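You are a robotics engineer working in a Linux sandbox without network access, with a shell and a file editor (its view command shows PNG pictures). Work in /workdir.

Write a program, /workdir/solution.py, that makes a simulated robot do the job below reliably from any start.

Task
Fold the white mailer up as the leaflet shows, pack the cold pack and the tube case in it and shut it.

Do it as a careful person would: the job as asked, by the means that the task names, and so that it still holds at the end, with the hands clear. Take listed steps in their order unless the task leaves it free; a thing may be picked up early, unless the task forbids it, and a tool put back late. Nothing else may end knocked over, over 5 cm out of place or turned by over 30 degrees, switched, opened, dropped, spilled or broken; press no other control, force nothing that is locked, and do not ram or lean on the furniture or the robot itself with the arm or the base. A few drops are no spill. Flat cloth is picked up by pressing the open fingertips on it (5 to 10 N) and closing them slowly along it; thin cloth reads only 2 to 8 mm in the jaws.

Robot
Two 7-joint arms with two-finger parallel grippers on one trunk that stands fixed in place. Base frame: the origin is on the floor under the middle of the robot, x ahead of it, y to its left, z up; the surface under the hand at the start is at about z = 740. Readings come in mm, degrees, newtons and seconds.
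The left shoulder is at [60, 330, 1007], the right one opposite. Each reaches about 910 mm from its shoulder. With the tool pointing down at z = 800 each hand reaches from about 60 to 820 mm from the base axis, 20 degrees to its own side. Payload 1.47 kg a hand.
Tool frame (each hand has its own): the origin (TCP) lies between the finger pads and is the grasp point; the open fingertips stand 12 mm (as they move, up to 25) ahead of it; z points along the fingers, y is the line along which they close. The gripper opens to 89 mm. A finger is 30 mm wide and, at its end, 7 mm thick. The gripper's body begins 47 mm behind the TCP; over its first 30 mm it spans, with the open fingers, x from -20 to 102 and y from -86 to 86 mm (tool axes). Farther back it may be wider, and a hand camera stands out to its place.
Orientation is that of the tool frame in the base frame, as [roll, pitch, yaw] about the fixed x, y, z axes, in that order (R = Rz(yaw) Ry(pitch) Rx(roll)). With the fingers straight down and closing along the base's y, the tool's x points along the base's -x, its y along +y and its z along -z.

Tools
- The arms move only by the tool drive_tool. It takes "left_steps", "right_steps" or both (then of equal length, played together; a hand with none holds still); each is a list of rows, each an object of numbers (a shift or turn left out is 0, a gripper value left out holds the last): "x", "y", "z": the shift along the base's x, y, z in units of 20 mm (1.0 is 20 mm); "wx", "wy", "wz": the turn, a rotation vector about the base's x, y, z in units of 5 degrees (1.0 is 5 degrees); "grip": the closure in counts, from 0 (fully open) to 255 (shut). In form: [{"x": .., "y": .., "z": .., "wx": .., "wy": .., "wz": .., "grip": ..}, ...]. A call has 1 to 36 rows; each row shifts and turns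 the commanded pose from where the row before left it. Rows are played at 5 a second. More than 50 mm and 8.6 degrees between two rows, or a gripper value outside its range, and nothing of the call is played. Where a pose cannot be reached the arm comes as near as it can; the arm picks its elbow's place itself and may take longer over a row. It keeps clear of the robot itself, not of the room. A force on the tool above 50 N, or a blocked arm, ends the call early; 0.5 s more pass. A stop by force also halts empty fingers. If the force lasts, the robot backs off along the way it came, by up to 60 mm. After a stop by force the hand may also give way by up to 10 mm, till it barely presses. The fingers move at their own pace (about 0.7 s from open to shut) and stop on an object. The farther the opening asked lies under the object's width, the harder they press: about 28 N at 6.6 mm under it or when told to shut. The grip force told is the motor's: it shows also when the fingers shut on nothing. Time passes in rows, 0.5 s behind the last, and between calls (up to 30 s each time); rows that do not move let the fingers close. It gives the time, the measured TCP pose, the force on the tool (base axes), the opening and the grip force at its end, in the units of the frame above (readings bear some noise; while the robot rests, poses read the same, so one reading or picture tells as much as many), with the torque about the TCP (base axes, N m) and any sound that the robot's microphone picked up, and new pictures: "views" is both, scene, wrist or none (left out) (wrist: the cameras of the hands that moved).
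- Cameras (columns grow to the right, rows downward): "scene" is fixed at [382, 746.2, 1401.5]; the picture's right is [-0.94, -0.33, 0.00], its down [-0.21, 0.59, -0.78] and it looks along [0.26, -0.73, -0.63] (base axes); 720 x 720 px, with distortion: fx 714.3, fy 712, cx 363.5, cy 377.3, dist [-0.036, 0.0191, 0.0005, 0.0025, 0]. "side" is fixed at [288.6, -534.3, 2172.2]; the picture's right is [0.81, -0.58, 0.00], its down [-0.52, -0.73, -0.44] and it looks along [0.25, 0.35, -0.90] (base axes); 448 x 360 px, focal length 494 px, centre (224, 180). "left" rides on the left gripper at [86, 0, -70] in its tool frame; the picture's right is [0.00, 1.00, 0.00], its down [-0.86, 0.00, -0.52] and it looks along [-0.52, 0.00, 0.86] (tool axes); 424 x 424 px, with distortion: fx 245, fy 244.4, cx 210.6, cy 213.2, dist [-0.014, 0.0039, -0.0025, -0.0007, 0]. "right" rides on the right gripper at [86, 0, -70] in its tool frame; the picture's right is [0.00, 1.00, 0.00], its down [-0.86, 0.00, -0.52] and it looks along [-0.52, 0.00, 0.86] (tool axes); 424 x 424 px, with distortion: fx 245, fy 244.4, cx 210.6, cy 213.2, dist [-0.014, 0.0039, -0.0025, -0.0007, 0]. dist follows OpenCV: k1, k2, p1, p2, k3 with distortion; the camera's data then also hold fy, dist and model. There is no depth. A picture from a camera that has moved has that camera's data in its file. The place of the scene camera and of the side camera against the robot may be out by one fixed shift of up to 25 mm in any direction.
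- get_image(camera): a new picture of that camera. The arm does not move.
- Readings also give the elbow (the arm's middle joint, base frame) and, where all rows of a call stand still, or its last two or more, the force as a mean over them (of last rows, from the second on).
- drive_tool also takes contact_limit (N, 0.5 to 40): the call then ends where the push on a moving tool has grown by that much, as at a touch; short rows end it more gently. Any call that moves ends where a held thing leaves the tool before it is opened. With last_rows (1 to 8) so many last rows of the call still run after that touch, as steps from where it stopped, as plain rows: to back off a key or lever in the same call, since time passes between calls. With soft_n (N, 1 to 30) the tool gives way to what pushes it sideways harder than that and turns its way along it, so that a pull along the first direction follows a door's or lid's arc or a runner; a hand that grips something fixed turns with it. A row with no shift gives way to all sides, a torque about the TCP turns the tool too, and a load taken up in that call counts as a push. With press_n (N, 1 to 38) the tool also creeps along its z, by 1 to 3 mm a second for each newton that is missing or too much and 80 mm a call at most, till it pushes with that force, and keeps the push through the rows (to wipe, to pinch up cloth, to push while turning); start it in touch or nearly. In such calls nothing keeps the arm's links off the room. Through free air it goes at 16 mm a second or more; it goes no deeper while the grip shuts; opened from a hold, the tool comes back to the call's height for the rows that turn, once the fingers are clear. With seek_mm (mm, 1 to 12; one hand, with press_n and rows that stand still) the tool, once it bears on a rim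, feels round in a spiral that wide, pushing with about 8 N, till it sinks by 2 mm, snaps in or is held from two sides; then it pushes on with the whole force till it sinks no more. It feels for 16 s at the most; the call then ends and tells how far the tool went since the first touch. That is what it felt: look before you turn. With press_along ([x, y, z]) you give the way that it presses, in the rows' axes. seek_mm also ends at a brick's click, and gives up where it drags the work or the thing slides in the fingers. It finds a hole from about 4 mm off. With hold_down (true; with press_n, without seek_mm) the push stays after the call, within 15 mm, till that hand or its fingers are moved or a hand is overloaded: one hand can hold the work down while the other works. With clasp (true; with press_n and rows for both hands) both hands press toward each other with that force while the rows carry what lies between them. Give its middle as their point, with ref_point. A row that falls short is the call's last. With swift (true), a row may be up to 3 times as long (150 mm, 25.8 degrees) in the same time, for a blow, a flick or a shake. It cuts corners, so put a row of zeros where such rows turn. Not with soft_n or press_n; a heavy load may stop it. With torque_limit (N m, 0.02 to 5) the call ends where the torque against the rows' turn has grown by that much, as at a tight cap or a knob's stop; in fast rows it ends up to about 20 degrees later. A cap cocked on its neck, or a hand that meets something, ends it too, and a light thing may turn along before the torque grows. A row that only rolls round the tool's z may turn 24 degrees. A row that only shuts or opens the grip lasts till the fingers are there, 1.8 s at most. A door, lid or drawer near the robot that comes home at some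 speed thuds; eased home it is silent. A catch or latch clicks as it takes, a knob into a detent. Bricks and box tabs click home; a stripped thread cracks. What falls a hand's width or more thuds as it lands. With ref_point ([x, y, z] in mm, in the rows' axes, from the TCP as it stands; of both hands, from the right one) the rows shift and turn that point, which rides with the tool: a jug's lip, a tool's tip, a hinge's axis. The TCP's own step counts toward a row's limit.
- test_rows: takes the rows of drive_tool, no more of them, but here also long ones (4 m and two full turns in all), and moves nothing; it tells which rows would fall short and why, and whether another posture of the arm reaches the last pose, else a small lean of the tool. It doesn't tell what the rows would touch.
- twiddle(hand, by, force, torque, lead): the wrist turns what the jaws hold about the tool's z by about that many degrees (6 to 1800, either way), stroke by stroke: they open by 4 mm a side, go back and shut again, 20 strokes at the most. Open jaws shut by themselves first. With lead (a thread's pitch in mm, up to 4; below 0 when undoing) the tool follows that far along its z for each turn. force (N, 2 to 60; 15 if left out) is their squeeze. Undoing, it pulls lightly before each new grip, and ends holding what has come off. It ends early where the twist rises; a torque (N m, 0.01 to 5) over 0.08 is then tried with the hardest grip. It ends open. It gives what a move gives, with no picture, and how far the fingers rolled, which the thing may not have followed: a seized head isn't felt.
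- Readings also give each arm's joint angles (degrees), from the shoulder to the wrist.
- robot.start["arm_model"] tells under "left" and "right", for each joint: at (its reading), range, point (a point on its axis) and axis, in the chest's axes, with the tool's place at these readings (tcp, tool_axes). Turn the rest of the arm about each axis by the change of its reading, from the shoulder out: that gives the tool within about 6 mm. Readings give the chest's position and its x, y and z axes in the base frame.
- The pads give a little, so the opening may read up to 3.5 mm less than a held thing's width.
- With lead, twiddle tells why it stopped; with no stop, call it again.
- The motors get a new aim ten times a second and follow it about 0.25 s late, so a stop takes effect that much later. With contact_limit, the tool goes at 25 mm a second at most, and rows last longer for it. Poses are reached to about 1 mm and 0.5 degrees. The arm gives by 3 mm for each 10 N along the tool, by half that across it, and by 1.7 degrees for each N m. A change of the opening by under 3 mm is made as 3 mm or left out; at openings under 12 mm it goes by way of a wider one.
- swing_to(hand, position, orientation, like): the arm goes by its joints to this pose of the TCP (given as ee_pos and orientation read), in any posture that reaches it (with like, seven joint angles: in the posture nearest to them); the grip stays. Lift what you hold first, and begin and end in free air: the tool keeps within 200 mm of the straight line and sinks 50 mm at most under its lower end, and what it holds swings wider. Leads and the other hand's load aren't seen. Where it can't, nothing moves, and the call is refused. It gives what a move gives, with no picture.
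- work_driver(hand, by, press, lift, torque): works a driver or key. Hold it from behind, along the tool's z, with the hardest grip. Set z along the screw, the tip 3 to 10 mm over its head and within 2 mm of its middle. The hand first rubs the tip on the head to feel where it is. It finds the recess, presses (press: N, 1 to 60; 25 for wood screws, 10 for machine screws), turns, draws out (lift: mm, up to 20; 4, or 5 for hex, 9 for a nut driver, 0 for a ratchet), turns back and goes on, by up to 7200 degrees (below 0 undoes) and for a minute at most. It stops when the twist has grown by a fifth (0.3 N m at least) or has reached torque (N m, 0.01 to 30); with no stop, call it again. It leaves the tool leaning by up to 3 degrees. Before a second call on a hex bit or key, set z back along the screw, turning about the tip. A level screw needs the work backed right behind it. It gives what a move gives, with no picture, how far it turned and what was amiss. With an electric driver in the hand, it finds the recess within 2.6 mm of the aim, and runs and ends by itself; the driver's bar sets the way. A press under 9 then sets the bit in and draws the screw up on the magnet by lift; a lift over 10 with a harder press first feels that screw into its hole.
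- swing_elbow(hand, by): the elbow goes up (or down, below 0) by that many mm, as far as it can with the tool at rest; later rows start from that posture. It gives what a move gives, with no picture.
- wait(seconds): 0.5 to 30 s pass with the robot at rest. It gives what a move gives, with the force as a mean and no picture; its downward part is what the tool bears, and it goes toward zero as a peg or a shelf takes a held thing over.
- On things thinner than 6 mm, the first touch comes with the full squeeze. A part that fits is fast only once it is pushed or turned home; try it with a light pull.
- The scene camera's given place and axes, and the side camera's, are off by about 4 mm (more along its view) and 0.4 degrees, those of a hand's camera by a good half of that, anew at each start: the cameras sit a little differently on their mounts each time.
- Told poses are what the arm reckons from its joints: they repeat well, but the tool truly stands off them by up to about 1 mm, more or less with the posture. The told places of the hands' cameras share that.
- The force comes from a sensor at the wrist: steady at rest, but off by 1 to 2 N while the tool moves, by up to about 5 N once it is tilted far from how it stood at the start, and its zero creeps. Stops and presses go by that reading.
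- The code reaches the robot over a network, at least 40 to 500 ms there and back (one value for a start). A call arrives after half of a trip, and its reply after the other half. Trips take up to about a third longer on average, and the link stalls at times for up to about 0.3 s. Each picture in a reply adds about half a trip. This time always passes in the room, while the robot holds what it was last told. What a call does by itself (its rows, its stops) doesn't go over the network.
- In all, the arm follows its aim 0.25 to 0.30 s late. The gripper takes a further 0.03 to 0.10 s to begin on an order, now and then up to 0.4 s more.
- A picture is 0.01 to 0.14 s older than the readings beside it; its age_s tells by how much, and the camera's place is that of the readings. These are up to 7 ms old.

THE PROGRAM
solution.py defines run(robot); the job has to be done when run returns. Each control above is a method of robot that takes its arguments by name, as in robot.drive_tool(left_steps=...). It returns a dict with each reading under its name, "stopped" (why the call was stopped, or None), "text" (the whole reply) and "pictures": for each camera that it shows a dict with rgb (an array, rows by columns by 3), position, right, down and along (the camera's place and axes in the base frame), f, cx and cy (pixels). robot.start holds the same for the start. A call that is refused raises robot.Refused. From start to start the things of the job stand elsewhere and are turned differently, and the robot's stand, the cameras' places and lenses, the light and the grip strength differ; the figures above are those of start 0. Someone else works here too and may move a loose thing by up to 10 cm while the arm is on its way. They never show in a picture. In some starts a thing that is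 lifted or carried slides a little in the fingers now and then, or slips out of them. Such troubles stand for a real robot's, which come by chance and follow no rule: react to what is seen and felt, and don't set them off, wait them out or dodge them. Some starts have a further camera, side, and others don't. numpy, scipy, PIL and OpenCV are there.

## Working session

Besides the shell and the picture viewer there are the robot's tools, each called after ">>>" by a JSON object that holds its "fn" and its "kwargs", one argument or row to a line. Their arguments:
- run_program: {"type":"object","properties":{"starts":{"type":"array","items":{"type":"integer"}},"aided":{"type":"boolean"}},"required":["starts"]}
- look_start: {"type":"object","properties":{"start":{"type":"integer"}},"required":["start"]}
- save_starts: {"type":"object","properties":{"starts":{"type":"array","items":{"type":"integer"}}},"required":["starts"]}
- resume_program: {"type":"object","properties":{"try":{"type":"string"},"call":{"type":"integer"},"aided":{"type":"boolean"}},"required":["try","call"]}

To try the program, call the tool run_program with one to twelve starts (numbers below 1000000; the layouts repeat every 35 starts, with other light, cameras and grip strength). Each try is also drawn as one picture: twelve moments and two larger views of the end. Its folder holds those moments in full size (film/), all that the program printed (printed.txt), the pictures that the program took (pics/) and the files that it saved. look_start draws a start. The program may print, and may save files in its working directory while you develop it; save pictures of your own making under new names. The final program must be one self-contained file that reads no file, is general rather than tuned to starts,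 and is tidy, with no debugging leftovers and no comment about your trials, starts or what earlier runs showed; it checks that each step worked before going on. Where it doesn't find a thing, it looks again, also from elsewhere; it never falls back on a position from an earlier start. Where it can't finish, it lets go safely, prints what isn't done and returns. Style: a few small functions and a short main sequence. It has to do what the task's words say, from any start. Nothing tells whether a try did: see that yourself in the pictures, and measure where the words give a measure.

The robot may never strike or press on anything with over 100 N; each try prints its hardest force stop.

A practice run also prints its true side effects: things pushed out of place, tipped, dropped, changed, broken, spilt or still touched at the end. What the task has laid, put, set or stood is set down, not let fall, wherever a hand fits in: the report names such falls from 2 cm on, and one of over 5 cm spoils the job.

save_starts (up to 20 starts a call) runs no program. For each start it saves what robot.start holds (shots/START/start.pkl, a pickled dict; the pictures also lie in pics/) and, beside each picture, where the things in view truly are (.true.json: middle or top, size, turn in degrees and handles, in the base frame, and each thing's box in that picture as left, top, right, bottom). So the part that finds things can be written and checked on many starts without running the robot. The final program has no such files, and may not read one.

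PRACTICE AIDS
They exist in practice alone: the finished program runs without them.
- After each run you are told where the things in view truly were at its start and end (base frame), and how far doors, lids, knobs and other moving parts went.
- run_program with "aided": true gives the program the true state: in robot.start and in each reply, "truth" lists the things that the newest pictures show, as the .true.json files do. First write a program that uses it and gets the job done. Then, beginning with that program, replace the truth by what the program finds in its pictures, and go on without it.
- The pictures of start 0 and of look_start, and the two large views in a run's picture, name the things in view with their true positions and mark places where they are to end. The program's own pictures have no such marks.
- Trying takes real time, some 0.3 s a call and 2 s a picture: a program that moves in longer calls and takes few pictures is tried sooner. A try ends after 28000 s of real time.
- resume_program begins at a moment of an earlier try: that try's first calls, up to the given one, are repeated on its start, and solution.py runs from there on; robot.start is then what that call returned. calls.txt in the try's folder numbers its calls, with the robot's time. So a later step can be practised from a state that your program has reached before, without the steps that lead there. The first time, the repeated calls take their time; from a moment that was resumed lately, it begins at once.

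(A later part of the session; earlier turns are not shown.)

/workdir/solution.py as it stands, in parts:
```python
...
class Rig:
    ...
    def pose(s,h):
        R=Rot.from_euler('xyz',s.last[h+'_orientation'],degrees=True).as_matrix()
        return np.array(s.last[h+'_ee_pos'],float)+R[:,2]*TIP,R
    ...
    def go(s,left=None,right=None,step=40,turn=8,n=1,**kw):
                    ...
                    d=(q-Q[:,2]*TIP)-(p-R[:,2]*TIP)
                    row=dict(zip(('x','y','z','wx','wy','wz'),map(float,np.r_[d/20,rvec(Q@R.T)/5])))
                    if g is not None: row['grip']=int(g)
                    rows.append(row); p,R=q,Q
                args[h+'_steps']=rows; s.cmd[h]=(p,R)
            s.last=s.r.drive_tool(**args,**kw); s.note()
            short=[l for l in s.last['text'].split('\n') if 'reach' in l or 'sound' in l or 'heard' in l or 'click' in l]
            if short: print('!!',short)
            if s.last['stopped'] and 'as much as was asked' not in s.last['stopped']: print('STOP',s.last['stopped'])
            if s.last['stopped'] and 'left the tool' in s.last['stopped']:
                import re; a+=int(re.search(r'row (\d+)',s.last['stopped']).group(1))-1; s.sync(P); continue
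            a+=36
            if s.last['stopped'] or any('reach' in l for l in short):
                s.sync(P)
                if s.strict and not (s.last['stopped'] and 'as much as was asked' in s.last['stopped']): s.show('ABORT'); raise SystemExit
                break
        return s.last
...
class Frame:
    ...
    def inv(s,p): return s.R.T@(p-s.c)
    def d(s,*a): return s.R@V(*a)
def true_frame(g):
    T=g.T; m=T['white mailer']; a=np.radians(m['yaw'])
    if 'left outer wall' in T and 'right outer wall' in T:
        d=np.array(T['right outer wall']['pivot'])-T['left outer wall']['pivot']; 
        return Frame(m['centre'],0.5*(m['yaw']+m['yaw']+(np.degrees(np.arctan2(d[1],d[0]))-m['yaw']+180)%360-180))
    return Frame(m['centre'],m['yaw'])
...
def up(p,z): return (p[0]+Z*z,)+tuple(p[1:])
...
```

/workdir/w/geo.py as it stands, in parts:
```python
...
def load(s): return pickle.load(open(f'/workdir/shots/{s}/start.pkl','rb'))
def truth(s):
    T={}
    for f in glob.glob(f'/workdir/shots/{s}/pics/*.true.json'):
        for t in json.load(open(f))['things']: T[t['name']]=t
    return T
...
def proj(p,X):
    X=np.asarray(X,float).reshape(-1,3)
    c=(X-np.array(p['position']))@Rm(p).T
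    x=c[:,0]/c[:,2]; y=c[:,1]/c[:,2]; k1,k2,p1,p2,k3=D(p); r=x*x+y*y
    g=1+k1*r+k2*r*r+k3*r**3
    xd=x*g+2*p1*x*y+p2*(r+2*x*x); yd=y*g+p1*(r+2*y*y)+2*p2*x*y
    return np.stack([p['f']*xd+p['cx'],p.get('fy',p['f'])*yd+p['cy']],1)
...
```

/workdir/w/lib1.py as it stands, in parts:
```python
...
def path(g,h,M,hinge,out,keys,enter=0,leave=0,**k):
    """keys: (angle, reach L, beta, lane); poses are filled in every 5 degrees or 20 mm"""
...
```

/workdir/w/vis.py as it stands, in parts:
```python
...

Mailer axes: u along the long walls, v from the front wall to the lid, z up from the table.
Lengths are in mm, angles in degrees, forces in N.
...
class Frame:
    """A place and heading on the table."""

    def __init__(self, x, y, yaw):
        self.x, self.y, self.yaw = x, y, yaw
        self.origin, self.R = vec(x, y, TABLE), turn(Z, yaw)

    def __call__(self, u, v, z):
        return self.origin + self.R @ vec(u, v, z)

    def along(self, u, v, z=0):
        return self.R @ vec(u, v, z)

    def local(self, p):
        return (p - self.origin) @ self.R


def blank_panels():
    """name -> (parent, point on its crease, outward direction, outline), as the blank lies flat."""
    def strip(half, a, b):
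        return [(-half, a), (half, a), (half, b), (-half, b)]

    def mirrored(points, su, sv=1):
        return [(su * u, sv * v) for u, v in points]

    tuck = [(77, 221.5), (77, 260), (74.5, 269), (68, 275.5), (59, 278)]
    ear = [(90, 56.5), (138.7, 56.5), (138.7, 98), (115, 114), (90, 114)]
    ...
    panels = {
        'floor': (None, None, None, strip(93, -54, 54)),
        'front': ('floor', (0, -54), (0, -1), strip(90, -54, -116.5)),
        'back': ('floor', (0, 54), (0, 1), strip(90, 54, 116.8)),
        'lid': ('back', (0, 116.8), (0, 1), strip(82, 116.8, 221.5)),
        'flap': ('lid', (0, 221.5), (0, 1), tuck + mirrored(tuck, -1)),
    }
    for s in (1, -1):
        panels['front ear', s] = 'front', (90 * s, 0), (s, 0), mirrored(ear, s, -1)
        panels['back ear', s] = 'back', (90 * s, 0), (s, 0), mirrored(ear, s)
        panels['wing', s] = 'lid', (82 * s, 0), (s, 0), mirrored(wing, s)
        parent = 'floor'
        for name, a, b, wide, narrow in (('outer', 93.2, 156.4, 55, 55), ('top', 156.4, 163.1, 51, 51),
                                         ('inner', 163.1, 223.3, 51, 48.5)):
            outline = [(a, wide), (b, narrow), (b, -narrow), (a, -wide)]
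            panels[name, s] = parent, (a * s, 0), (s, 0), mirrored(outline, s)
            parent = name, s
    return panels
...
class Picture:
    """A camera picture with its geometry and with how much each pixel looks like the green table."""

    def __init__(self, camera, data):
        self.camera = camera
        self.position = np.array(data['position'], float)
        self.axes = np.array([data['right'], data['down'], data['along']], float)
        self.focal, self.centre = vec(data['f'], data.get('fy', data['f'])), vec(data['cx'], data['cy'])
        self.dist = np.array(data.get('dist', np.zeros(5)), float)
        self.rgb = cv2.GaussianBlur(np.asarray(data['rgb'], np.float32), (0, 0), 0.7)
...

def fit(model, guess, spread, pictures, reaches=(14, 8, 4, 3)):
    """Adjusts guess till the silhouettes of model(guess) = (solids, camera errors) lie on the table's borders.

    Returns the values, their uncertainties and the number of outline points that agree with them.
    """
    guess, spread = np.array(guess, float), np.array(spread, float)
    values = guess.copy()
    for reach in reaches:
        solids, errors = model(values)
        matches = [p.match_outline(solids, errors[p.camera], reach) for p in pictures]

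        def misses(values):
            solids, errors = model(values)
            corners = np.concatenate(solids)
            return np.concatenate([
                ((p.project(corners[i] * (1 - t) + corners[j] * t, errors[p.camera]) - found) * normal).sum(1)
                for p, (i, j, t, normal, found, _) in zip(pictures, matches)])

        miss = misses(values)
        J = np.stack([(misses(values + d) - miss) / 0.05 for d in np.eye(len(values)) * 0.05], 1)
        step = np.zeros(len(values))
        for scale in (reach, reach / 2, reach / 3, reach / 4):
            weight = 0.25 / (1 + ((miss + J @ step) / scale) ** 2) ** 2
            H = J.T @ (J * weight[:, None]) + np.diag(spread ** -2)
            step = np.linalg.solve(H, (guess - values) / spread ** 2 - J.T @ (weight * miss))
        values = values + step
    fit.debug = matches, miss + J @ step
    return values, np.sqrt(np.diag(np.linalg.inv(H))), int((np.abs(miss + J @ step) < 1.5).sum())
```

View /workdir/w/m.png

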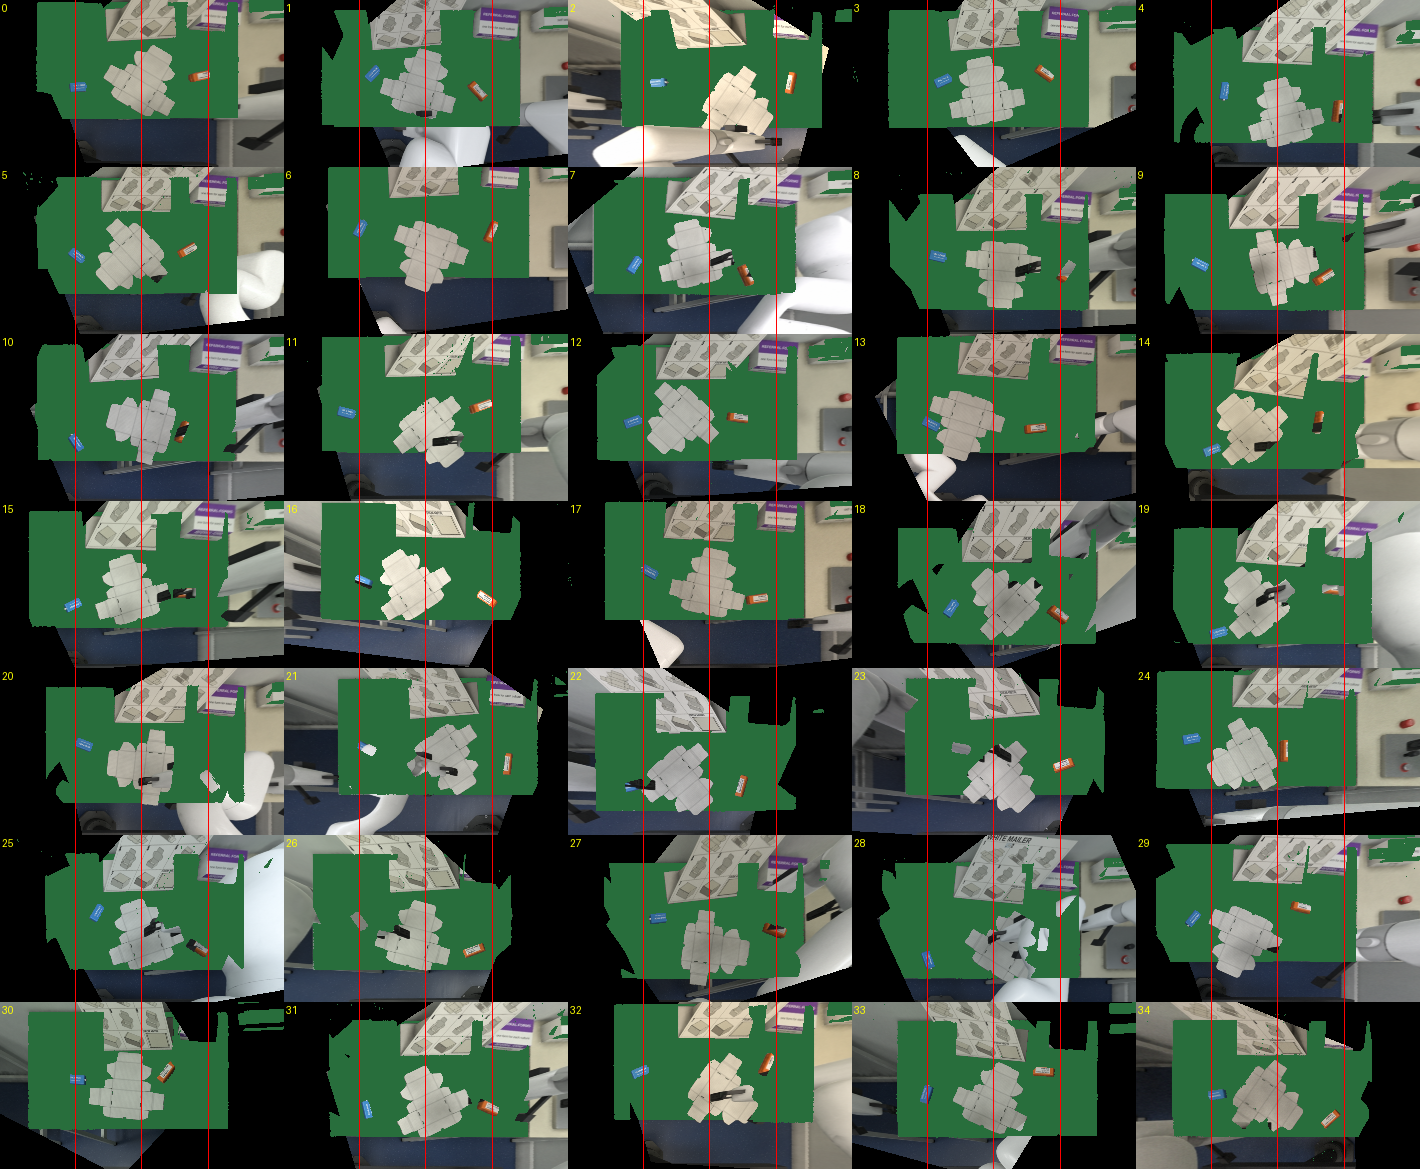

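```bash
cd /workdir; for r in 031 032 034 036 038 041 042; do echo "=== $r"; sed -n '/^def run/,$p' runs/${r}_start3/solution.py; done; echo; cat runs/042_start3/printed.txt | cut -c1-220; grep -h "reach" runs/*/printed.txt | head -3 | cut -c1-400
```

```text
=== 031
def run(robot):
    g=Rig(Count(robot,58)); M=Frame((442,-82),4); s=1; edge=390
    lid=hand_at(M,(0,1)); fr=other(lid)
    mv(g,fr,up(g.cmd[fr],150)); g.swing(fr,V(480,-380,900),hand(SIDE[fr],55),like=like(fr,0,55))
    M=grip_wall(g,lid,M,s); rep(g,'gripped'); g.show(M=M)
    N=Frame((500,0),90); carry(g,lid,M,N,s); M=N; hold_here(g,lid); rep(g,'B'); g.show(M=M)
    h=fr; s=-s
    P=ear_path(M,s,1,[(135,110,100),(124,100,18),(122,75,18),(116,55,20),(95,36,24),(74,14,24),(56,28,24),(54,38,24),(52,46,24),(60,10,30),(130,0,110)])
    mv(g,h,P[:2])
    for i,p in enumerate(P[2:]):
        mv(g,h,p,step=10); rep(g,'be%d %s'%(i,M.R.T@g.F(h)))
    P=ear_path(M,s,-1,[(135,85,100),(124,82,18),(122,65,18),(116,46,18),(95,30,18),(74,8,18),(56,22,18),(54,27,18),(60,5,30),(130,0,110)])
    mv(g,h,P[:2])
    for i,p in enumerate(P[2:]):
        mv(g,h,p,step=10); rep(g,'fe%d %s'%(i,M.R.T@g.F(h)))
    g.show(M=M)
=== 032
def run(robot):
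    g=Rig(Count(robot,103)); M=Frame((502,0),90); s=-1; h='right'; holder='left'
    R=HR(M,s,55); mv(g,h,[(M(s*140,140,110),R),(M(s*75,140,45),R)]); mv(g,h,[(M(s*75,68,45),R),(M(s*75,120,45),R),(M(s*150,120,45),R),(M(s*200,60,110),R)],step=15); rep(g,'back wall')
    lift_side(g,holder,h,M,-s,s)
    path(g,h,M,(s*93.2,0),(s,0),[(18,129,50,-25),(60,129,50,-20)]); rep(g,'60 %s'%(M.R.T@g.F(h)))
    path(g,h,M,(s*93.2,0),(s,0),[(60,129,50,-20),(90,125,50,-5)]); rep(g,'90 %s'%(M.R.T@g.F(h)))
    for k in [(88,102,55,0),(73,91,60,20),(56,81,68,48),(53,68,72,48),(53,50,78,45),(54,32,85,43),(66,28,90,30),(76,28,90,20),(85,28,90,10)]:
        mv(g,h,jaw(M,s,*k),step=6,n=3); rep(g,'%s %s %s'%(k,M.R.T@g.F(h),g.last[h+'_grip_width']))
    mv(g,h,g.cmd[h]+(255,),n=4); rep(g,'shut %s %s'%(M.R.T@g.F(h),g.last[h+'_grip_width'])); print(g.last['text'])
    g.look('left','right','side')
=== 034
def run(robot):
    g=Rig(Count(robot,27)); M=Frame((439,-80),4); s=1; edge=390
    lid=hand_at(M,(0,1)); fr=other(lid)
    M=long_walls(g,M,s,edge)
    mv(g,fr,up(g.cmd[fr],150)); g.swing(fr,V(480,-380,900),hand(SIDE[fr],55),like=like(fr,0,55))
    M=grip_wall(g,lid,M,s); N=Frame((500,0),90); carry(g,lid,M,N,s); hold_here(g,lid); M=rep(g,'B'); M=Frame(M.c,90)
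    ears(g,fr,M,-s); lift_side(g,lid,fr,M,s,-s)
    path(g,fr,M,(-s*93.2,0),(-s,0),[(18,129,50,-25),(60,129,50,-20),(20,129,50,-20)],leave=40); rep(g,'set')
    push_back(g,fr,M,-s)
=== 036
def run(robot):
    g=Rig(Count(robot,109)); M=Frame((502,-4),90); s=-1; h='right'
    print([k for k in robot.start if 'sound' in k or 'hear' in k])
    def R(t): rep(g,'%s %s %s'%(t,M.R.T@g.F(h),g.last[h+'_grip_width']))
    mv(g,h,up(g.cmd[h],-5),n=3); R('down5')
    mv(g,h,up(g.cmd[h],-5),n=3); R('down10')
    mv(g,h,g.cmd[h]+(cnt(16),),n=4); R('16')
    mv(g,h,g.cmd[h]+(cnt(40),),n=4); R('40')
    mv(g,h,up(g.cmd[h],100)); R('up'); g.look('right')
=== 038
def run(robot):
    g=Rig(Count(robot,157)); M=Frame((509,0),90); s=1; h='left'
    R=HR(M,s,0); P=lambda z:(M(s*88,-5,z),R,255)
    mv(g,h,[P(120),P(74)])
    for z in (66,63,60,57,54):
        mv(g,h,P(z),n=3); rep(g,'%s %s %s'%(z,M.R.T@g.F(h),M.inv(g.pose(h)[0])))
        if 'click' in g.last['text']: break
    mv(g,h,P(130)); rep(g,'up'); g.look('left')
    # flap: horizontal side grip
    mv(g,h,(M(260,0,200),HR(M,s,60),255))
    def F(th,u,w,lid=0):
        e=M.d(0,-sin(th),cos(th)); H=M(0,54,1.5)+Z*(62.8+104.7)
        return (H+e*36+M.d(s*u,0,0),frame(M.d(-s,0,0),-e),cnt(w))
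    for sg in (1,-1):
        for th in (0,75,150):
            p,R,_=F(th,55,0); R=frame(R[:,2],sg*R[:,0]); c,Q=g.cmd[h]
            row=dict(zip(('x','y','z','wx','wy','wz'),map(float,np.r_[((p-R[:,2]*TIP)-(c-Q[:,2]*TIP))/20,rvec(R@Q.T)/5])))
            print(sg,th,robot.test_rows(left_steps=[row])['text'][:300])
=== 041
def run(robot):
    g=Rig(Count(robot,146)); M=Frame((509,-2),90); s=1; h='left'
    def R(t): g.T={}; g.look('scene','left'); print(t,A(g,'ROW','RWT','RIW'),M.R.T@g.F(h),g.last[h+'_grip_width'],M.inv(where(g,h,g.last[h+'_grip_width'])),g.T['white mailer']['centre'],g.r.n)
    path(g,h,M,(s*93.2,0),(s,0),[(18,129,50,-25),(60,129,50,-20),(90,125,50,-5)])
    mv(g,h,[jaw(M,s,*k) for k in [(73,91,60,20),(56,81,68,48),(53,68,72,48),(53,50,78,45),(54,34,85,43),(62,22,90,34)]],step=6,n=3); R('a')
    for k in [(72,20,90,24),(79,21,90,17),(85,23,90,10)]: mv(g,h,jaw(M,s,*k),n=3); R(k)
    mv(g,h,g.cmd[h]+(255,),n=4); R('shut')
    for i in range(3):
        mv(g,h,up(g.cmd[h],-4),n=3); t=g.last['text']; R('seat')
        if 'click' in t: break
    mv(g,h,g.cmd[h]+(cnt(35),),n=4); mv(g,h,up(g.cmd[h],90)); R('rolled')
=== 042
def run(robot):
    HIDE.extend('LBE LFE LIW LOW LWT RBE RFE RIW ROW RWT FW'.split())
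    g=Rig(Count(robot,176)); M=Frame((509,-1),90); s=1; h='left'
    mv(g,h,(M(230,-10,200),HR(M,s,45),255)); g.show()
    flap(g,h,M,s); g.show(); wing(g,h,M,s); g.show()
    let_go(g,'right',M,-1); M=rep(g,'free'); grip_wall(g,'left',M,1,30); hold_here(g,'left'); M=rep(g,'held')
    wing(g,'right',M,-1); g.show(); g.look('left','side')

 t 420.4 stop None
   left [520.  228.  941.1] cmd [519. 229. 940.] F [0.4 0.4 0.4] w 0.0 [-31   4  23 121  46  70 -31]
   right [563.  -36.1 768.3] cmd [562.9 -36.1 768.4] F [-2.6 -1.1 11.3] w 2.7 [ 24  34   7 100  -6  46 124]
flap grip 2.7 BW=89 RLW=-7 [509.0, -1.0, 742.0] 90.0 0 call 180
flap over [ 0.7 -1.6  3.3] BW=89 RLW=-9 TF=121 [509.0, 0.0, 741.0] 90.0 0 call 182
flap rest BW=89 RLW=-8 [509.0, 0.0, 742.0] 90.0 0 call 186
 t 439.4 stop None
   left [485.8 169.7 921.4] cmd [485.8 169.2 921.3] F [0.3 1.  0.3] w 24.8 [-34  26  19 126  72  91 -80]
   right [562.7 -35.6 768.2] cmd [562.9 -36.1 768.4] F [-1.6 -0.6  9.8] w 2.7 [ 24  34   7 100  -6  46 124]
wing over [ 2.1 -2.2  0.4] LID=-6 RLW=172 TF=58 [510.0, -4.0, 741.0] 90.0 0 call 189
wing BW=89 RLW=93 [510.0, -4.0, 742.0] 90.0 0 call 191
 t 450.4 stop None
   left [518.6 149.4 869.7] cmd [519. 149. 870.] F [0.5 0.9 0.3] w 0.0 [-28  30  20 121  71  78 -58]
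   right [564.1 -38.5 768.3] cmd [562.9 -36.1 768.4] F [ 0.1 -3.7  9.9] w 3.1 [ 24  34   7 101  -6  46 124]
free RLW=93 TF=58 [510.0, -3.0, 741.0] 90.0 0 call 195
grip 2.7 [ 0.5 -0.4 -0.1]
held BW=89 RLW=93 [512.0, -7.0, 742.0] 90.0 0 call 200
wing over [-1.7 -1.9 -0.2] LID=-6 TF=58 [514.0, -4.0, 741.0] 89.0 0 call 203
wing BW=89 RLW=93 [514.0, -6.0, 742.0] 90.0 0 call 205
 t 480.4 stop None
   left [567.7  33.4 769.4] cmd [564.  32. 770.] F [-0.5  2.8  9.8] w 3.1 [  9  31  16 112  40  32  78]
   right [ 522.  -157.3  869.9] cmd [ 522. -157.  870.] F [ 0.  -0.1 -0.4] w 0.0 [-26  30  17 120  70  80 -58]
left hand out of reach, approached as far as the arm can: row 9 (row 9: the arm is stretched; short by 10.0 mm and 0.0 degrees)
!! ['left hand out of reach, approached as far as the arm can: row 5 (row 5: joint 7 at its end (1 is at the shoulder); short by 0.0 mm and 7.0 degrees)']
!! ['left hand out of reach, approached as far as the arm can: row 1 (row 1: joint 7 at its end (1 is at the shoulder); short by 12.0 mm and 7.0 degrees)']
```

```bash
cd /workdir; cat runs/034_start3/printed.txt runs/041_start3/printed.txt| cut -c1-200; cat w/kin.py; python3 -c "
import sys; sys.path.insert(0,'w'); import geo
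for i in (13,24,34,14): print(i,[geo.truth(i)[n] for n in ('cold pack','tube case')])"
```

```text
held  [439.0, -80.0, 741.0] 4.0 0 call 33
over [ 0.1 10.2  4.2] BW=141 LBE=-12 RBE=-12 [440.0, -81.0, 741.0] 4.0 0 call 37
rest BW=82 [441.0, -81.0, 741.0] 4.0 0 call 40
held BW=79 [442.0, -83.0, 741.0] 4.0 0 call 47
over [ -0.8 -13.7  -0.8] BW=78 FW=139 LFE=-8 RFE=-8 [443.0, -82.0, 741.0] 4.0 0 call 50
rest BW=78 FW=83 [443.0, -82.0, 741.0] 3.0 0 call 53
free BW=78 FW=83 [443.0, -82.0, 741.0] 4.0 0 call 55
grip 2.7 [ 0.   0.3 -0.1]
B BW=76 FW=90 [501.0, -2.0, 741.0] 90.0 0 call 63
ear over BW=76 FW=90 LFE=162 [501.0, -2.0, 741.0] 90.0 0 call 66
ear over BW=75 FW=91 LBE=165 LFE=86 [503.0, -1.0, 741.0] 90.0 0 call 70
ears BW=74 FW=91 LBE=88 LFE=79 [503.0, -1.0, 742.0] 90.0 0 call 72
lifted BW=74 FW=64 LBE=88 LFE=79 [506.0, -3.0, 766.0] 90.0 26 call 75
lowered BW=73 FW=90 LBE=88 LFE=79 LIW=7 LOW=12 LWT=8 [501.0, -3.0, 741.0] 90.0 0 call 79
set BW=73 FW=90 LBE=88 LFE=86 LOW=22 [501.0, -4.0, 741.0] 90.0 0 call 81
pushed [-0.9  2.6  1. ] BW=93 FW=91 LBE=88 LFE=86 LLW=10 LOW=21 LID=4 [503.0, -4.0, 742.0] 90.0 1 call 84
back wall BW=82 FW=90 LFE=86 [503.0, -4.0, 741.0] 90.0 0 call 87
STOP stopped in row 20 (left hand): the held thing left the tool; the commanded pose is now the measured one
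a RIW=51 ROW=90 RWT=99 [-1.2  0.6  0.3] 34.3 [77.8 -4.4 22.5] [509.0, -2.0, 741.0] 151
(72, 20, 90, 24) RIW=60 ROW=90 RWT=99 [-2.3 -0.2  2.8] 25.2 [82.5 -5.3 21.5] [509.0, -2.0, 741.0] 154
(79, 21, 90, 17) RIW=78 ROW=89 RWT=87 [-2.3 -0.   3.2] 20.7 [85.7 -5.2 22.5] [509.0, -1.0, 741.0] 157
(85, 23, 90, 10) RIW=104 ROW=90 RWT=70 [-2.3 -1.4  2. ] 13.6 [89.3 -5.3 23.5] [509.0, -1.0, 741.0] 160
shut RIW=106 ROW=90 RWT=74 [1.6 0.  3.1] 9.2 [91.6 -5.1 23.3] [509.0, -1.0, 741.0] 163
seat RIW=106 ROW=90 RWT=74 [3.1 2.2 9.5] 9.2 [91.5 -5.2 23.2] [509.0, -1.0, 741.0] 166
seat RIW=104 ROW=90 RWT=76 [ 5.1  5.4 17.3] 9.2 [91.3 -5.2 23.1] [509.0, -1.0, 741.0] 169
!! ['heard: click, click']
seat RIW=101 ROW=90 RWT=80 [ 5.1  6.3 20.8] 9.5 [90.9 -5.7 21.6] [509.0, -1.0, 741.0] 172
rolled RIW=100 ROW=90 RWT=80 [ 0.1  0.1 -0.3] 35.7 [ 90.3  -5.  101.8] [509.0, -1.0, 742.0] 176
import numpy as np, pickle
from scipy.spatial.transform import Rotation as Rot
M=pickle.load(open('/workdir/shots/0/start.pkl','rb'))['arm_model']
def rv(a,t):
    K=np.array([[0,-a[2],a[1]],[a[2],0,-a[0]],[-a[1],a[0],0]]); return np.eye(3)+np.sin(t)*K+(1-np.cos(t))*K@K
def fk(h,q,full=False):
    m=M[h]; R=np.eye(3); t=np.zeros(3); P=[];A=[];Rs=[]
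    for a,p,q0,qi in zip(m['axis'],m['point'],m['at'],q):
        a=np.array(a)/np.linalg.norm(a); p=np.array(p)
        P.append(R@p+t+[0,0,1007]);A.append(R@a)
        Q=rv(a,np.radians(qi-q0)); t=t+R@(p-Q@p); R=R@Q
    tcp=R@m['tcp']+t+[0,0,1007]; Rt=R@np.array(m['tool_axes']).T
    return (tcp,Rt,np.array(P),np.array(A)) if full else (tcp,Rt)
def ik(h,p,R,q0,qpref=None,it=80):
    q=np.array(q0,float); lo,hi=np.array(M[h]['range']).T
    for i in range(it):
        t,Rt,P,A=fk(h,q,True)
        e=np.r_[(p-t)/200,Rot.from_matrix(R@Rt.T).as_rotvec()]
        J=np.vstack([np.cross(A,t-P).T/200,A.T])
        Ji=J.T@np.linalg.inv(J@J.T+1e-3*np.eye(6))
        d=Ji@e
        if qpref is not None and i<it-20:
            w=np.array([0,0,1,0,0,0,0.]); d+=(np.eye(7)-Ji@J)@(w*np.radians(qpref-q))*0.5
        d*=min(1,0.3/np.abs(d).max()) if np.abs(d).max()>0 else 1
        q=np.clip(q+np.degrees(d),lo+2,hi-2)
    t,Rt=fk(h,q)
    return q,np.linalg.norm(t-p),np.degrees(np.linalg.norm(Rot.from_matrix(R@Rt.T).as_rotvec()))
if __name__=='__main__':
    np.set_printoptions(precision=1,suppress=True)
    print(fk('left',[26.4, 16.0, -2.0, 99.6, 0.6, 64.4, -65.4]))
    for h in('left','right'):
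        t,Rt,P,A=fk(h,np.zeros(7),True); print(t,Rt,P,A,sep='\n')
13 [{'name': 'cold pack', 'centre': [608.0, 381.0, 748.0], 'size': [111.0, 55.0, 17.0], 'yaw': -117.0, 'tilt': 0, 'foot_top_z': [740.0, 757.0], 'box': [63, 254, 117, 281]}, {'name': 'tube case', 'centre': [581.0, -244.0, 751.0], 'size': [125.0, 48.0, 22.0], 'yaw': 96.0, 'tilt': 0, 'foot_top_z': [740.0, 762.0]}]
24 [{'name': 'cold pack', 'centre': [725.0, 523.0, 748.0], 'size': [111.0, 55.0, 17.0], 'yaw': -80.0, 'tilt': 0, 'foot_top_z': [740.0, 757.0], 'box': [126, 310, 173, 332]}, {'name': 'tube case', 'centre': [652.0, -31.0, 751.0], 'size': [125.0, 48.0, 22.0], 'yaw': 180.0, 'tilt': 0, 'foot_top_z': [740.0, 762.0]}]
34 [{'name': 'cold pack', 'centre': [593.0, 363.0, 748.0], 'size': [111.0, 55.0, 17.0], 'yaw': 100.0, 'tilt': 0, 'foot_top_z': [740.0, 757.0], 'box': [192, 195, 264, 235]}, {'name': 'tube case', 'centre': [451.0, -317.0, 751.0], 'size': [125.0, 48.0, 22.0], 'yaw': 132.0, 'tilt': 0, 'foot_top_z': [740.0, 762.0]}]
14 [{'name': 'cold pack', 'centre': [458.0, 399.0, 748.0], 'size': [111.0, 55.0, 17.0], 'yaw': -68.0, 'tilt': 0, 'foot_top_z': [740.0, 757.0], 'box': [182, 109, 270, 178]}, {'name': 'tube case', 'centre': [620.0, -237.0, 751.0], 'size': [125.0, 48.0, 22.0], 'yaw': 170.0, 'tilt': 0, 'foot_top_z': [740.0, 762.0]}]
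```

```bash
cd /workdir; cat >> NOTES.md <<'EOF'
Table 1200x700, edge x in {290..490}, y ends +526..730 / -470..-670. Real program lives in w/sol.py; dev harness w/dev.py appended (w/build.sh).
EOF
cat > w/sol.py <<'EOF'
"""Folds the flat mailer, packs the cold pack and the tube case in it and shuts the lid.

Mailer axes: u along the long walls, v from the front wall to the lid, z up from the table.
A side is 1 for the left hand and -1 for the right; once the lid faces the robot, u * side is that hand's end.
Lengths are in mm, angles in degrees, forces in N.
"""
import re
from typing import NamedTuple

import cv2
import numpy as np
from scipy.ndimage import distance_transform_edt, map_coordinates
from scipy.spatial.transform import Rotation

TABLE = 740.0
CARD = 3.0
TIP = 24.0
FULL_GAP = 88.8
SIDES = {1: 'left', -1: 'right'}
ITEMS = {'cold pack': (111, 55, 17), 'tube case': (125, 48, 22)}
X, Y, Z = np.eye(3)


class Trouble(Exception):
    """A step did not turn out as it should."""


def require(condition, otherwise):
    if not condition:
        raise Trouble(otherwise)


# ---------------------------------------------------------------- geometry

def vec(*a):
    return np.array(a, float)


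def sin(a):
    return np.sin(np.radians(a))


def cos(a):
    return np.cos(np.radians(a))


def wrap(a):
    return (a + 180) % 360 - 180


def turn(axis, angle):
    x, y, z = axis
    k = vec((0, -z, y), (z, 0, -x), (-y, x, 0))
    return np.eye(3) + sin(angle) * k + (1 - cos(angle)) * k @ k


def from_rotvec(w):
    return Rotation.from_rotvec(np.radians(w)).as_matrix()


def to_rotvec(R):
    return np.degrees(Rotation.from_matrix(R).as_rotvec())


def pointing(fingers, camera):
    return np.c_[camera, np.cross(fingers, camera), fingers]


def tool(side, lean=0, ahead=0, camera=0):
    """Fingers down, the camera swung from ahead toward the hand's own side, the body leaned outward and ahead."""
    return turn(Y, ahead) @ turn(X, -side * lean) @ pointing(-Z, vec(cos(camera), side * sin(camera), 0))


class Frame:
    """A place and heading on the table."""

    def __init__(self, x, y, yaw):
        self.x, self.y, self.yaw = x, y, yaw
        self.origin, self.R = vec(x, y, TABLE), turn(Z, yaw)

    def __call__(self, u, v, z):
        return self.origin + self.along(u, v, z)

    def along(self, u, v, z=0):
        return self.R @ vec(u, v, z)

    def local(self, point):
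        return (point - self.origin) @ self.R

    def tool(self, side, lean=0, ahead=0, camera=0):
        return turn(Z, self.yaw - 90) @ tool(side, lean, ahead, camera)

    def toward(self, other, steps):
        change = vec(other.x - self.x, other.y - self.y, wrap(other.yaw - self.yaw))
        return [Frame(*(vec(self.x, self.y, self.yaw) + change * f)) for f in np.linspace(0, 1, steps + 1)]


def blank_panels():
    """name -> (parent, point on its crease, outward direction, outline), as the blank lies flat."""
    def mirrored(points, su, sv=1):
        return [(su * u, sv * v) for u, v in points]

    def strip(half, a, b):
        return [(-half, a), (half, a), (half, b), (-half, b)]

    flap = [(77, 221.5), (77, 260), (74, 268.5), (67.5, 275), (59, 278)]
    ear = [(90, 56.5), (138.7, 56.5), (138.7, 98), (115, 114), (90, 114)]
    wing = [(82, 119), (100, 124), (120, 140), (135, 162), (135, 197), (82, 215)]
    roll = (('outer wall', 93.2, 156.4, 55, 55), ('wall top', 156.4, 163.1, 51, 51),
            ('inner wall', 163.1, 223.3, 51, 48.5))
    panels = {
        'floor': (None, None, None, strip(93, -54, 54)),
        'front wall': ('floor', (0, -54), (0, -1), strip(90, -54, -116.5)),
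        'back wall': ('floor', (0, 54), (0, 1), strip(90, 54, 116.8)),
        'lid': ('back wall', (0, 116.8), (0, 1), strip(82, 116.8, 221.5)),
        'flap': ('lid', (0, 221.5), (0, 1), flap + mirrored(flap, -1)),
    }
    for s, side in SIDES.items():
        panels[f'{side} front ear'] = 'front wall', (90 * s, 0), (s, 0), mirrored(ear, s, -1)
        panels[f'{side} back ear'] = 'back wall', (90 * s, 0), (s, 0), mirrored(ear, s)
        panels[f'{side} wing'] = 'lid', (82 * s, 0), (s, 0), mirrored(wing, s)
        parent = 'floor'
        for part, a, b, wide, narrow in roll:
            outline = [(a, wide), (b, narrow), (b, -narrow), (a, -wide)]
            panels[f'{side} {part}'] = parent, (a * s, 0), (s, 0), mirrored(outline, s)
            parent = f'{side} {part}'
    return panels


PANELS = blank_panels()


def slabs(frame, angles):
    """The corners of both faces of every panel in the base frame, with the creases at these angles."""
    poses, corners = {}, []
    for name, (parent, crease, out, outline) in PANELS.items():
        R, t = poses.get(parent, (frame.R, frame(0, 0, CARD / 2)))
        if angles.get(name):
            Q, p = turn((out[1], -out[0], 0), angles[name]), vec(*crease, 0)
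            R, t = R @ Q, t + R @ (p - Q @ p)
        poses[name] = R, t
        middle = np.array(outline) @ R[:, :2].T + t
        corners.append(np.r_[middle - R[:, 2] * CARD / 2, middle + R[:, 2] * CARD / 2])
    return corners


def block(middle, R, size):
    signs = [(a, b, c) for a in (-1, 1) for b in (-1, 1) for c in (-1, 1)]
    return middle + (np.array(signs) * size / 2) @ R.T


# ---------------------------------------------------------------- vision

CELL = 4
GRID = np.stack(np.meshgrid(np.arange(120, 1040, CELL), np.arange(-780, 820, CELL), [TABLE], indexing='ij'), -1)[:, :, 0]


def paint(canvas, pixels):
    hull = cv2.convexHull(np.clip(pixels, -4000, 4000).astype(np.float32))
    cv2.fillConvexPoly(canvas, np.round(hull * 16).astype(np.int32), 1, shift=4)


def cells(points):
    """Column and row in GRID of points."""
    return ((points - GRID[0, 0]) / CELL)[..., 1::-1]


class Picture:
    """A camera picture with its geometry and with how much each pixel looks like the green table."""

    def __init__(self, camera, data, error):
        self.camera, self.error = camera, error
        self.position = np.array(data['position'], float)
        self.axes = np.array([data['right'], data['down'], data['along']], float)
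        self.focal, self.centre = vec(data['f'], data.get('fy', data['f'])), vec(data['cx'], data['cy'])
        self.dist = np.array(data.get('dist', np.zeros(5)), float)
        rgb = cv2.GaussianBlur(np.asarray(data['rgb'], np.float32), (0, 0), 0.7)
        light = rgb.mean(2)
        r, g, b = rgb.transpose(2, 0, 1) / (light + 10)
        tint = g - (r + b) / 2
        table = tint[(tint > 0.11) & (light > 40)]
        self.table = np.clip(1 + (tint - (np.median(table) if table.size else 0.19)) / 0.17, 0, 1)
        self.card = (1 - self.table) * (light > 70) * (np.abs(r - b) < 0.35)
        self.colours = {'cold pack': (g - r > 0.33) & (b - g > 0.22) & (light > 30),
                        'tube case': (r - g > 0.48) & (g - b > 0.2) & (light > 30)}
        self.ground = self.table

    def project(self, points):
        """Pixels of points; error is how far the camera is off its told pose (shift and turn, own axes)."""
        p = ((points - self.position) @ self.axes.T - self.error[:3]) @ from_rotvec(self.error[3:])
        flat = p[..., :2] / np.maximum(p[..., 2:], 15)
        near = np.clip(flat, -1.1, 1.1)
        k1, k2, p1, p2, k3 = self.dist
        r = (near ** 2).sum(-1, keepdims=True)
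        bent = flat * (1 + r * (k1 + r * (k2 + r * k3))) + 2 * near * (near @ vec(p2, p1))[..., None] + r * vec(p2, p1)
        return bent * self.focal + self.centre

    def sample(self, layer, pixels, outside=0.0):
        return map_coordinates(layer.astype(np.float32), [pixels[..., 1], pixels[..., 0]], order=1, cval=outside)

    def from_above(self, layer, height=0):
        return self.sample(layer, self.project(GRID + Z * height))

    def cover(self, solids):
        mask = np.zeros(self.table.shape, np.uint8)
        for corners in solids:
            paint(mask, self.project(corners))
        return mask

    def silhouette(self, solids):
        """Points along the outline of convex solids, each as a share t of the way from corner i to corner j."""
        corners, first = np.concatenate(solids), np.cumsum([0] + [len(s) for s in solids])
        pixels = np.clip(self.project(corners), -4000, 4000).astype(np.float32)
        hulls = [cv2.convexHull(pixels[a:b], returnPoints=False)[:, 0] + a for a, b in zip(first, first[1:])]
        i, j = np.concatenate(hulls), np.concatenate([np.roll(hull, -1) for hull in hulls])
        counts = np.minimum(np.linalg.norm(pixels[j] - pixels[i], axis=1) // 4, 200).astype(int)
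        t = np.concatenate([(np.arange(n) + 0.5) / max(n, 1) for n in counts])[:, None]
        i, j = np.repeat(i, counts), np.repeat(j, counts)
        at, edge = self.project(corners[i] * (1 - t) + corners[j] * t), pixels[j] - pixels[i]
        normal = edge[:, ::-1] * (1, -1) / np.linalg.norm(edge, axis=1, keepdims=True)
        beyond = at[:, None] + vec(2, 4, 6)[:, None] * normal[:, None]
        free = self.sample(self.cover(solids), beyond, 1).sum(1) < 0.2
        return [a[free] for a in (i, j, t, at, normal)]

    def match(self, solids, reach):
        """Those silhouette points where the ground begins within reach pixels, and where it does."""
        i, j, t, at, normal = self.silhouette(solids)
        offsets = np.arange(-reach - 4, reach + 5)
        profiles = self.sample(self.ground, at[:, None] + offsets[:, None] * normal[:, None], np.nan)
        windows = np.lib.stride_tricks.sliding_window_view(profiles, 9, axis=1)
        step = np.nan_to_num(windows[..., 5:].mean(-1) - windows[..., :4].mean(-1))
        best = np.argmax(step - 0.3 * np.abs(offsets[4:-4]) / (reach + 1), axis=1)
        window = windows[np.arange(len(best)), best]
        low, high = window[:, :2].mean(1), window[:, -2:].mean(1)
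        share = np.clip((window[:, 2:7] - low[:, None]) / np.maximum(high - low, 0.1)[:, None], 0, 1)
        found = at + normal * (offsets[4:-4][best] + 2.5 - share.sum(1))[:, None]
        good = (high - low > 0.5) & (high > 0.7)
        return [a[good] for a in (i, j, t, normal, found)]


def fit(model, guess, spread, pictures, reaches=(16, 12, 8, 4, 3)):
    """Adjusts guess till the silhouettes of the solids model(guess) lie on those in the pictures.

    Returns the values, their uncertainties and how many silhouette points agree with them.
    """
    guess, spread = np.array(guess, float), np.array(spread, float)
    values = guess.copy()

    def misses(values):
        corners = np.concatenate(model(values))
        return np.concatenate([((p.project(corners[i] * (1 - t) + corners[j] * t) - found) * normal).sum(1)
                               for p, (i, j, t, normal, found) in zip(pictures, matches)])

    for reach in reaches:
        solids = model(values)
        matches = [p.match(solids, reach) for p in pictures]
        miss, step = misses(values), np.zeros(len(values))
        J = np.stack([(misses(values + d) - miss) / 0.05 for d in np.eye(len(values)) * 0.05], 1)
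        for scale in reach / vec(1, 2, 3, 3):
            weight = 0.25 / (1 + ((miss + J @ step) / scale) ** 2) ** 2
            H = J.T @ (J * weight[:, None]) + np.diag(spread ** -2)
            step = np.linalg.solve(H, (guess - values) / spread ** 2 - J.T @ (weight * miss))
        values = values + step
    return values, np.sqrt(np.diag(np.linalg.inv(H))), int((np.abs(misses(values)) < 1.5).sum())


def table_share(pictures, solids, apart_from=()):
    """How much of what these solids would hide is seen to be bare table."""
    shown = []
    for p in pictures:
        inside = cv2.erode(p.cover(solids), np.ones((3, 3))) > cv2.dilate(p.cover(apart_from), np.ones((3, 3)))
        shown.append(p.table[inside] > 0.6)
    shown = np.concatenate(shown)
    return shown.sum() / max(shown.size, 30)


def search(pictures, near, angles, yaws):
    """The place and heading, anywhere on the table, that explains the card in the pictures best."""
    views = [(p.position, p.from_above(p.card - p.table)) for p in pictures]
    best_score, best = -np.inf, None
    for yaw in yaws:
        score, solids = 0, slabs(Frame(near.x, near.y, yaw), angles)
        for eye, view in views:
            shape = np.zeros((181, 181), np.float32)
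            for corners in solids:
                shadow = eye + (corners - eye) * (TABLE - eye[2]) / (corners[:, 2:] - eye[2])
                paint(shape, cells(shadow) - cells(near.origin) + 90)
            rim = cv2.dilate(shape, np.ones((15, 15))) - shape
            score = score + cv2.filter2D(view, -1, shape / shape.sum() - 0.7 * rim / rim.sum(),
                                         borderType=cv2.BORDER_CONSTANT)
        if score.max() > best_score:
            best_score, best = score.max(), Frame(*GRID[np.unravel_index(score.argmax(), score.shape)][:2], yaw)
    return best


def table_edge(pictures):
    """The x of the table's front edge."""
    table = np.max([p.from_above(p.table) for p in pictures], 0)
    table = table[:, np.abs(GRID[0, :, 1]) < 450]
    begins = np.argmax(cv2.blur(table, (1, 7)) > 0.8, 0)
    row = int(np.percentile(begins[begins > 8], 25))
    clear = table[row - 8:row + 3, np.abs(begins - row) <= 1]
    low, high = np.median(clear[:2]), np.median(clear[-2:])
    return GRID[row + 2, 0, 0] + CELL * (0.5 - np.median(np.clip((clear - low) / (high - low), 0, 1).sum(0)))


def fit_item(picture, name, model, guess, spread):
    """Fits model(values), the item's corners, to the patch of its colour."""
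    near = cv2.dilate(picture.cover([model(guess)]), np.ones((41, 41)))
    patch = cv2.morphologyEx(picture.colours[name] * near, cv2.MORPH_OPEN, np.ones((2, 2)), anchor=(0, 0))
    patch = picture.colours[name] * cv2.dilate(patch, np.ones((3, 3)))
    require(patch.sum() > 30, f'the {name} is not where it should be')
    mask = np.zeros(patch.shape, np.float32)
    paint(mask, np.argwhere(patch)[:, ::-1])
    picture.ground = 1 - cv2.GaussianBlur(mask, (0, 0), 0.7)
    values, _, support = fit(lambda v: [model(v)], guess, spread, [picture], (20, 12, 6, 4))
    picture.ground = picture.table
    return values, support / max(len(picture.silhouette([model(values)])[0]), 1)


def find_item(pictures, name, edge, level=0):
    """Where the item lies, level above the table, by the picture that shows most of it; None if none does."""
    length, width, height = size = ITEMS[name]
    seen = []
    for p in pictures:
        patch = (p.from_above(p.colours[name], level + height) > 0.3) & (GRID[..., 0] > edge - 30)
        patch = cv2.morphologyEx(patch.astype(np.uint8), cv2.MORPH_CLOSE, np.ones((5, 5)))
        for outline in cv2.findContours(patch, cv2.RETR_EXTERNAL, cv2.CHAIN_APPROX_NONE)[0]:
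            (x, y), (a, b), yaw = cv2.minAreaRect(GRID[outline[:, 0, 1], outline[:, 0, 0], :2].astype(np.float32))
            misfit = abs(max(a, b) - length) + abs(min(a, b) - width)
            if misfit < 70:
                seen.append((misfit, (x, y, yaw + 90 * (b > a)), p))
    if not seen:
        return None
    _, guess, picture = min(seen, key=lambda s: s[0])
    values, _ = fit_item(picture, name, lambda v: block(Frame(*v)(0, 0, level + height / 2), turn(Z, v[2]), size),
                         guess, (8, 8, 6))
    return Frame(*values)


# ---------------------------------------------------------------- motion

class Pose(NamedTuple):
    """Where the shut fingertips would be, the tool's axes, and the opening (None keeps it)."""
    tip: np.ndarray
    R: np.ndarray
    gap: float = None

    def moved(self, by):
        return self._replace(tip=self.tip + by)


def fingertips(point, R, gap):
    """The pose that has the middle between the fingertips at point; they draw back as they open."""
    return Pose(point + R[:, 2] * (54.7 - np.sqrt(55 ** 2 - (gap / 2 - 8.9) ** 2)), R, gap)


def resting(point, R):
    """The pose in which the lowest corner of the shut fingertips is level with point."""
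    return Pose(point + Z * (15 * abs(R[2, 0]) + 7 * abs(R[2, 1])), R, 0)


class Hand:
    def __init__(self, robot, side):
        self.robot, self.side, self.name = robot, side, SIDES[side]
        self.shoulder = vec(60, 330 * side, TABLE)
        self.camera_error = np.zeros(6)
        self.reply, self.clicks = robot.start, 0
        self.resync()

    def read(self, what):
        return np.array(self.reply[f'{self.name}_{what}'], float)

    def resync(self):
        """Takes the measured pose as the commanded one."""
        R = Rotation.from_euler('xyz', self.read('orientation'), degrees=True).as_matrix()
        self.aim = Pose(self.read('ee_pos') + R[:, 2] * TIP, R)

    def go(self, *poses, **options):
        return drive({self: poses}, **options)

    def shift(self, by, **options):
        return self.go(self.aim.moved(by), **options)

    def set_gap(self, gap):
        self.go(self.aim._replace(gap=gap), rows=5)

    def bear_down(self, force):
        self.go(self.aim, rows=5, press_n=force, hold_down=True, press_along=[0, 0, -1])

    def swing(self, pose, lean=0, camera=0):
        """Goes to pose in a posture with the elbow up and the wrist far from its stops."""
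        like = vec(-20 * self.side, 20, 0, 110, lean * self.side, 60, camera * self.side)
        try:
            self.reply = self.robot.swing_to(
                hand=self.name, position=(pose.tip - pose.R[:, 2] * TIP).tolist(), like=like.tolist(),
                orientation=Rotation.from_matrix(pose.R).as_euler('xyz', degrees=True).tolist())
        except self.robot.Refused:
            self.go(pose)
            return
        self.resync()
        require(not self.reply['stopped'], self.reply['stopped'])
        self.aim = pose._replace(gap=None)

    def reaching(self, point, R):
        """R, leaned toward the shoulder by as much as it takes to reach point."""
        away = (point - self.shoulder) * (1, 1, 0)
        far = np.linalg.norm(away)
        return turn(np.cross(away / far, Z), np.clip((far - 705) / 4.4, 0, 35)) @ R

    def picture(self):
        data = self.robot.get_image(camera=self.name)['pictures'][self.name]
        return Picture(self.name, data, self.camera_error)


def in_between(paths, step, rows):
    """Splits each hand's path into poses one row apart, in step with the other hand's."""
    ways = {hand: [hand.aim] for hand in paths}
    for targets in zip(*paths.values()):
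        legs = [(way, way[-1], target, to_rotvec(target.R @ way[-1].R.T)) for way, target in zip(ways.values(), targets)]
        n = max(max(np.linalg.norm(b.tip - a.tip) / step, np.linalg.norm(w) / 8) for _, a, b, w in legs)
        for f in np.linspace(0, 1, max(rows, int(np.ceil(n - 1e-6))) + 1)[1:]:
            for way, a, b, w in legs:
                way.append(Pose(a.tip + (b.tip - a.tip) * f, from_rotvec(w * f) @ a.R, b.gap))
    return {hand: way[1:] for hand, way in ways.items()}


def row(a, b):
    shift = b.tip - a.tip - (b.R - a.R)[:, 2] * TIP
    values = dict(zip(('x', 'y', 'z', 'wx', 'wy', 'wz'), np.r_[shift / 20, to_rotvec(b.R @ a.R.T) / 5].tolist()))
    if b.gap is not None:
        values['grip'] = int(round(255 * (1 - b.gap / FULL_GAP)))
    return values


def drive(paths, step=40, rows=1, carrying=False, **options):
    """Moves hands along their paths, at most step a row; tells whether a touch that was asked for ended it."""
    ways = in_between(paths, step, rows)
    while any(ways.values()):
        steps = {f'{hand.name}_steps': [row(a, b) for a, b in zip([hand.aim] + way, way[:36])]
                 for hand, way in ways.items()}
        robot = next(iter(ways)).robot
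        try:
            reply = robot.drive_tool(**steps, **options)
        except robot.Refused as refusal:
            raise Trouble(refusal) from refusal
        stop, short = reply['stopped'] or '', re.search(r'.*out of reach.*', reply['text'])
        played = int(re.search(r'row (\d+)', stop).group(1)) - 1 if 'left the tool' in stop else 36
        for hand, way in ways.items():
            hand.reply, hand.aim = reply, way[:36][-1]._replace(gap=None)
            hand.clicks += ' '.join(re.findall(r'heard:.*', reply['text'])).count('click')
            if stop or short:
                hand.resync()
            del way[:played]
        require(not short, short and short.group())
        if 'as much as was asked' in stop:
            return True
        require(not stop or 'left the tool' in stop and not carrying, stop)
    return False


# ---------------------------------------------------------------- keeping track of the mailer

class Job:
    """What is known of the table and the mailer, and which hand holds the front wall."""

    def __init__(self, robot):
        self.robot = robot
        self.hands = {side: Hand(robot, side) for side in SIDES}
        self.box, self.edge, self.lid_side, self.holder = Frame(560, 0, 0), None, None, None
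        self.folds = {name: (0, 1) for name in PANELS if name != 'floor'}
        self.angles = dict.fromkeys(self.folds, 0)
        self.pictures = []

    def expect(self, name, angle, spread):
        self.folds[name] = angle, spread

    def free_hands(self):
        return [hand for hand in self.hands.values() if hand is not self.holder]


def overview(job, x=560):
    """Pictures of the whole table from high up."""
    for hand in sorted(job.hands.values(), key=lambda h: h.side * h.aim.tip[1]):
        hand.swing(Pose(vec(x, 300 * hand.side, TABLE + 320), tool(hand.side, ahead=-20)))
    drive({hand: [hand.aim._replace(gap=0)] for hand in job.hands.values()}, rows=4)
    return [hand.picture() for hand in job.hands.values()]


def viewpoint(job, hand, back=30):
    return Pose(vec(job.box.x - back, job.box.y + 200 * hand.side, TABLE + 200), tool(hand.side, 10, camera=90), 0)


def fit_mailer(job, pictures, slack=15):
    """Refits the mailer's place and creases; tells whether the pictures bear the result out."""
    def model(values):
        return slabs(Frame(*values[:3]), dict(zip(job.folds, values[3:])))

    angles, spreads = zip(*job.folds.values())
    values, doubt, support = fit(model, (job.box.x, job.box.y, job.box.yaw, *angles),
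                                 (slack, slack, slack / 2, *spreads), pictures)
    job.pictures, job.angles = pictures, dict(zip(job.folds, values[3:]))
    good = support > 40 and max(doubt[:3] * (1, 1, 2)) < 2.5 and table_share(pictures, model(values)) < 0.03
    if good:
        job.box = Frame(*values[:3])
    return good


def look(job, hands=None, back=30, slack=15):
    """Takes the free hands to their viewpoints and locates the mailer anew."""
    hands = hands or job.free_hands()
    drive({hand: [viewpoint(job, hand, back)] for hand in hands})
    pictures = [hand.picture() for hand in hands]
    if not fit_mailer(job, pictures, slack):
        last = job.box
        job.box = search(pictures, last, job.angles, last.yaw + np.arange(-32, 33, 4))
        if not fit_mailer(job, pictures):
            job.box = last
            raise Trouble('the mailer does not look as it should')


def find_mailer(job):
    """Searches the whole table for the mailer, from further places if need be."""
    pictures = []
    for x in (560, 440, 640):
        pictures += overview(job, x)
        angles = {name: angle for name, (angle, _) in job.folds.items()}
        job.box = search(pictures, job.box, angles, range(0, 360, 4))
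        if fit_mailer(job, pictures):
            return pictures
    raise Trouble('the mailer is not to be seen')


def survey(job):
    """Finds the blank and the table's edge, and corrects the hand cameras by their views of the blank."""
    def model(values):
        for hand, error in zip(job.hands.values(), values[3:].reshape(2, 6)):
            hand.camera_error[:] = error
        return slabs(Frame(*values[:3]), {})

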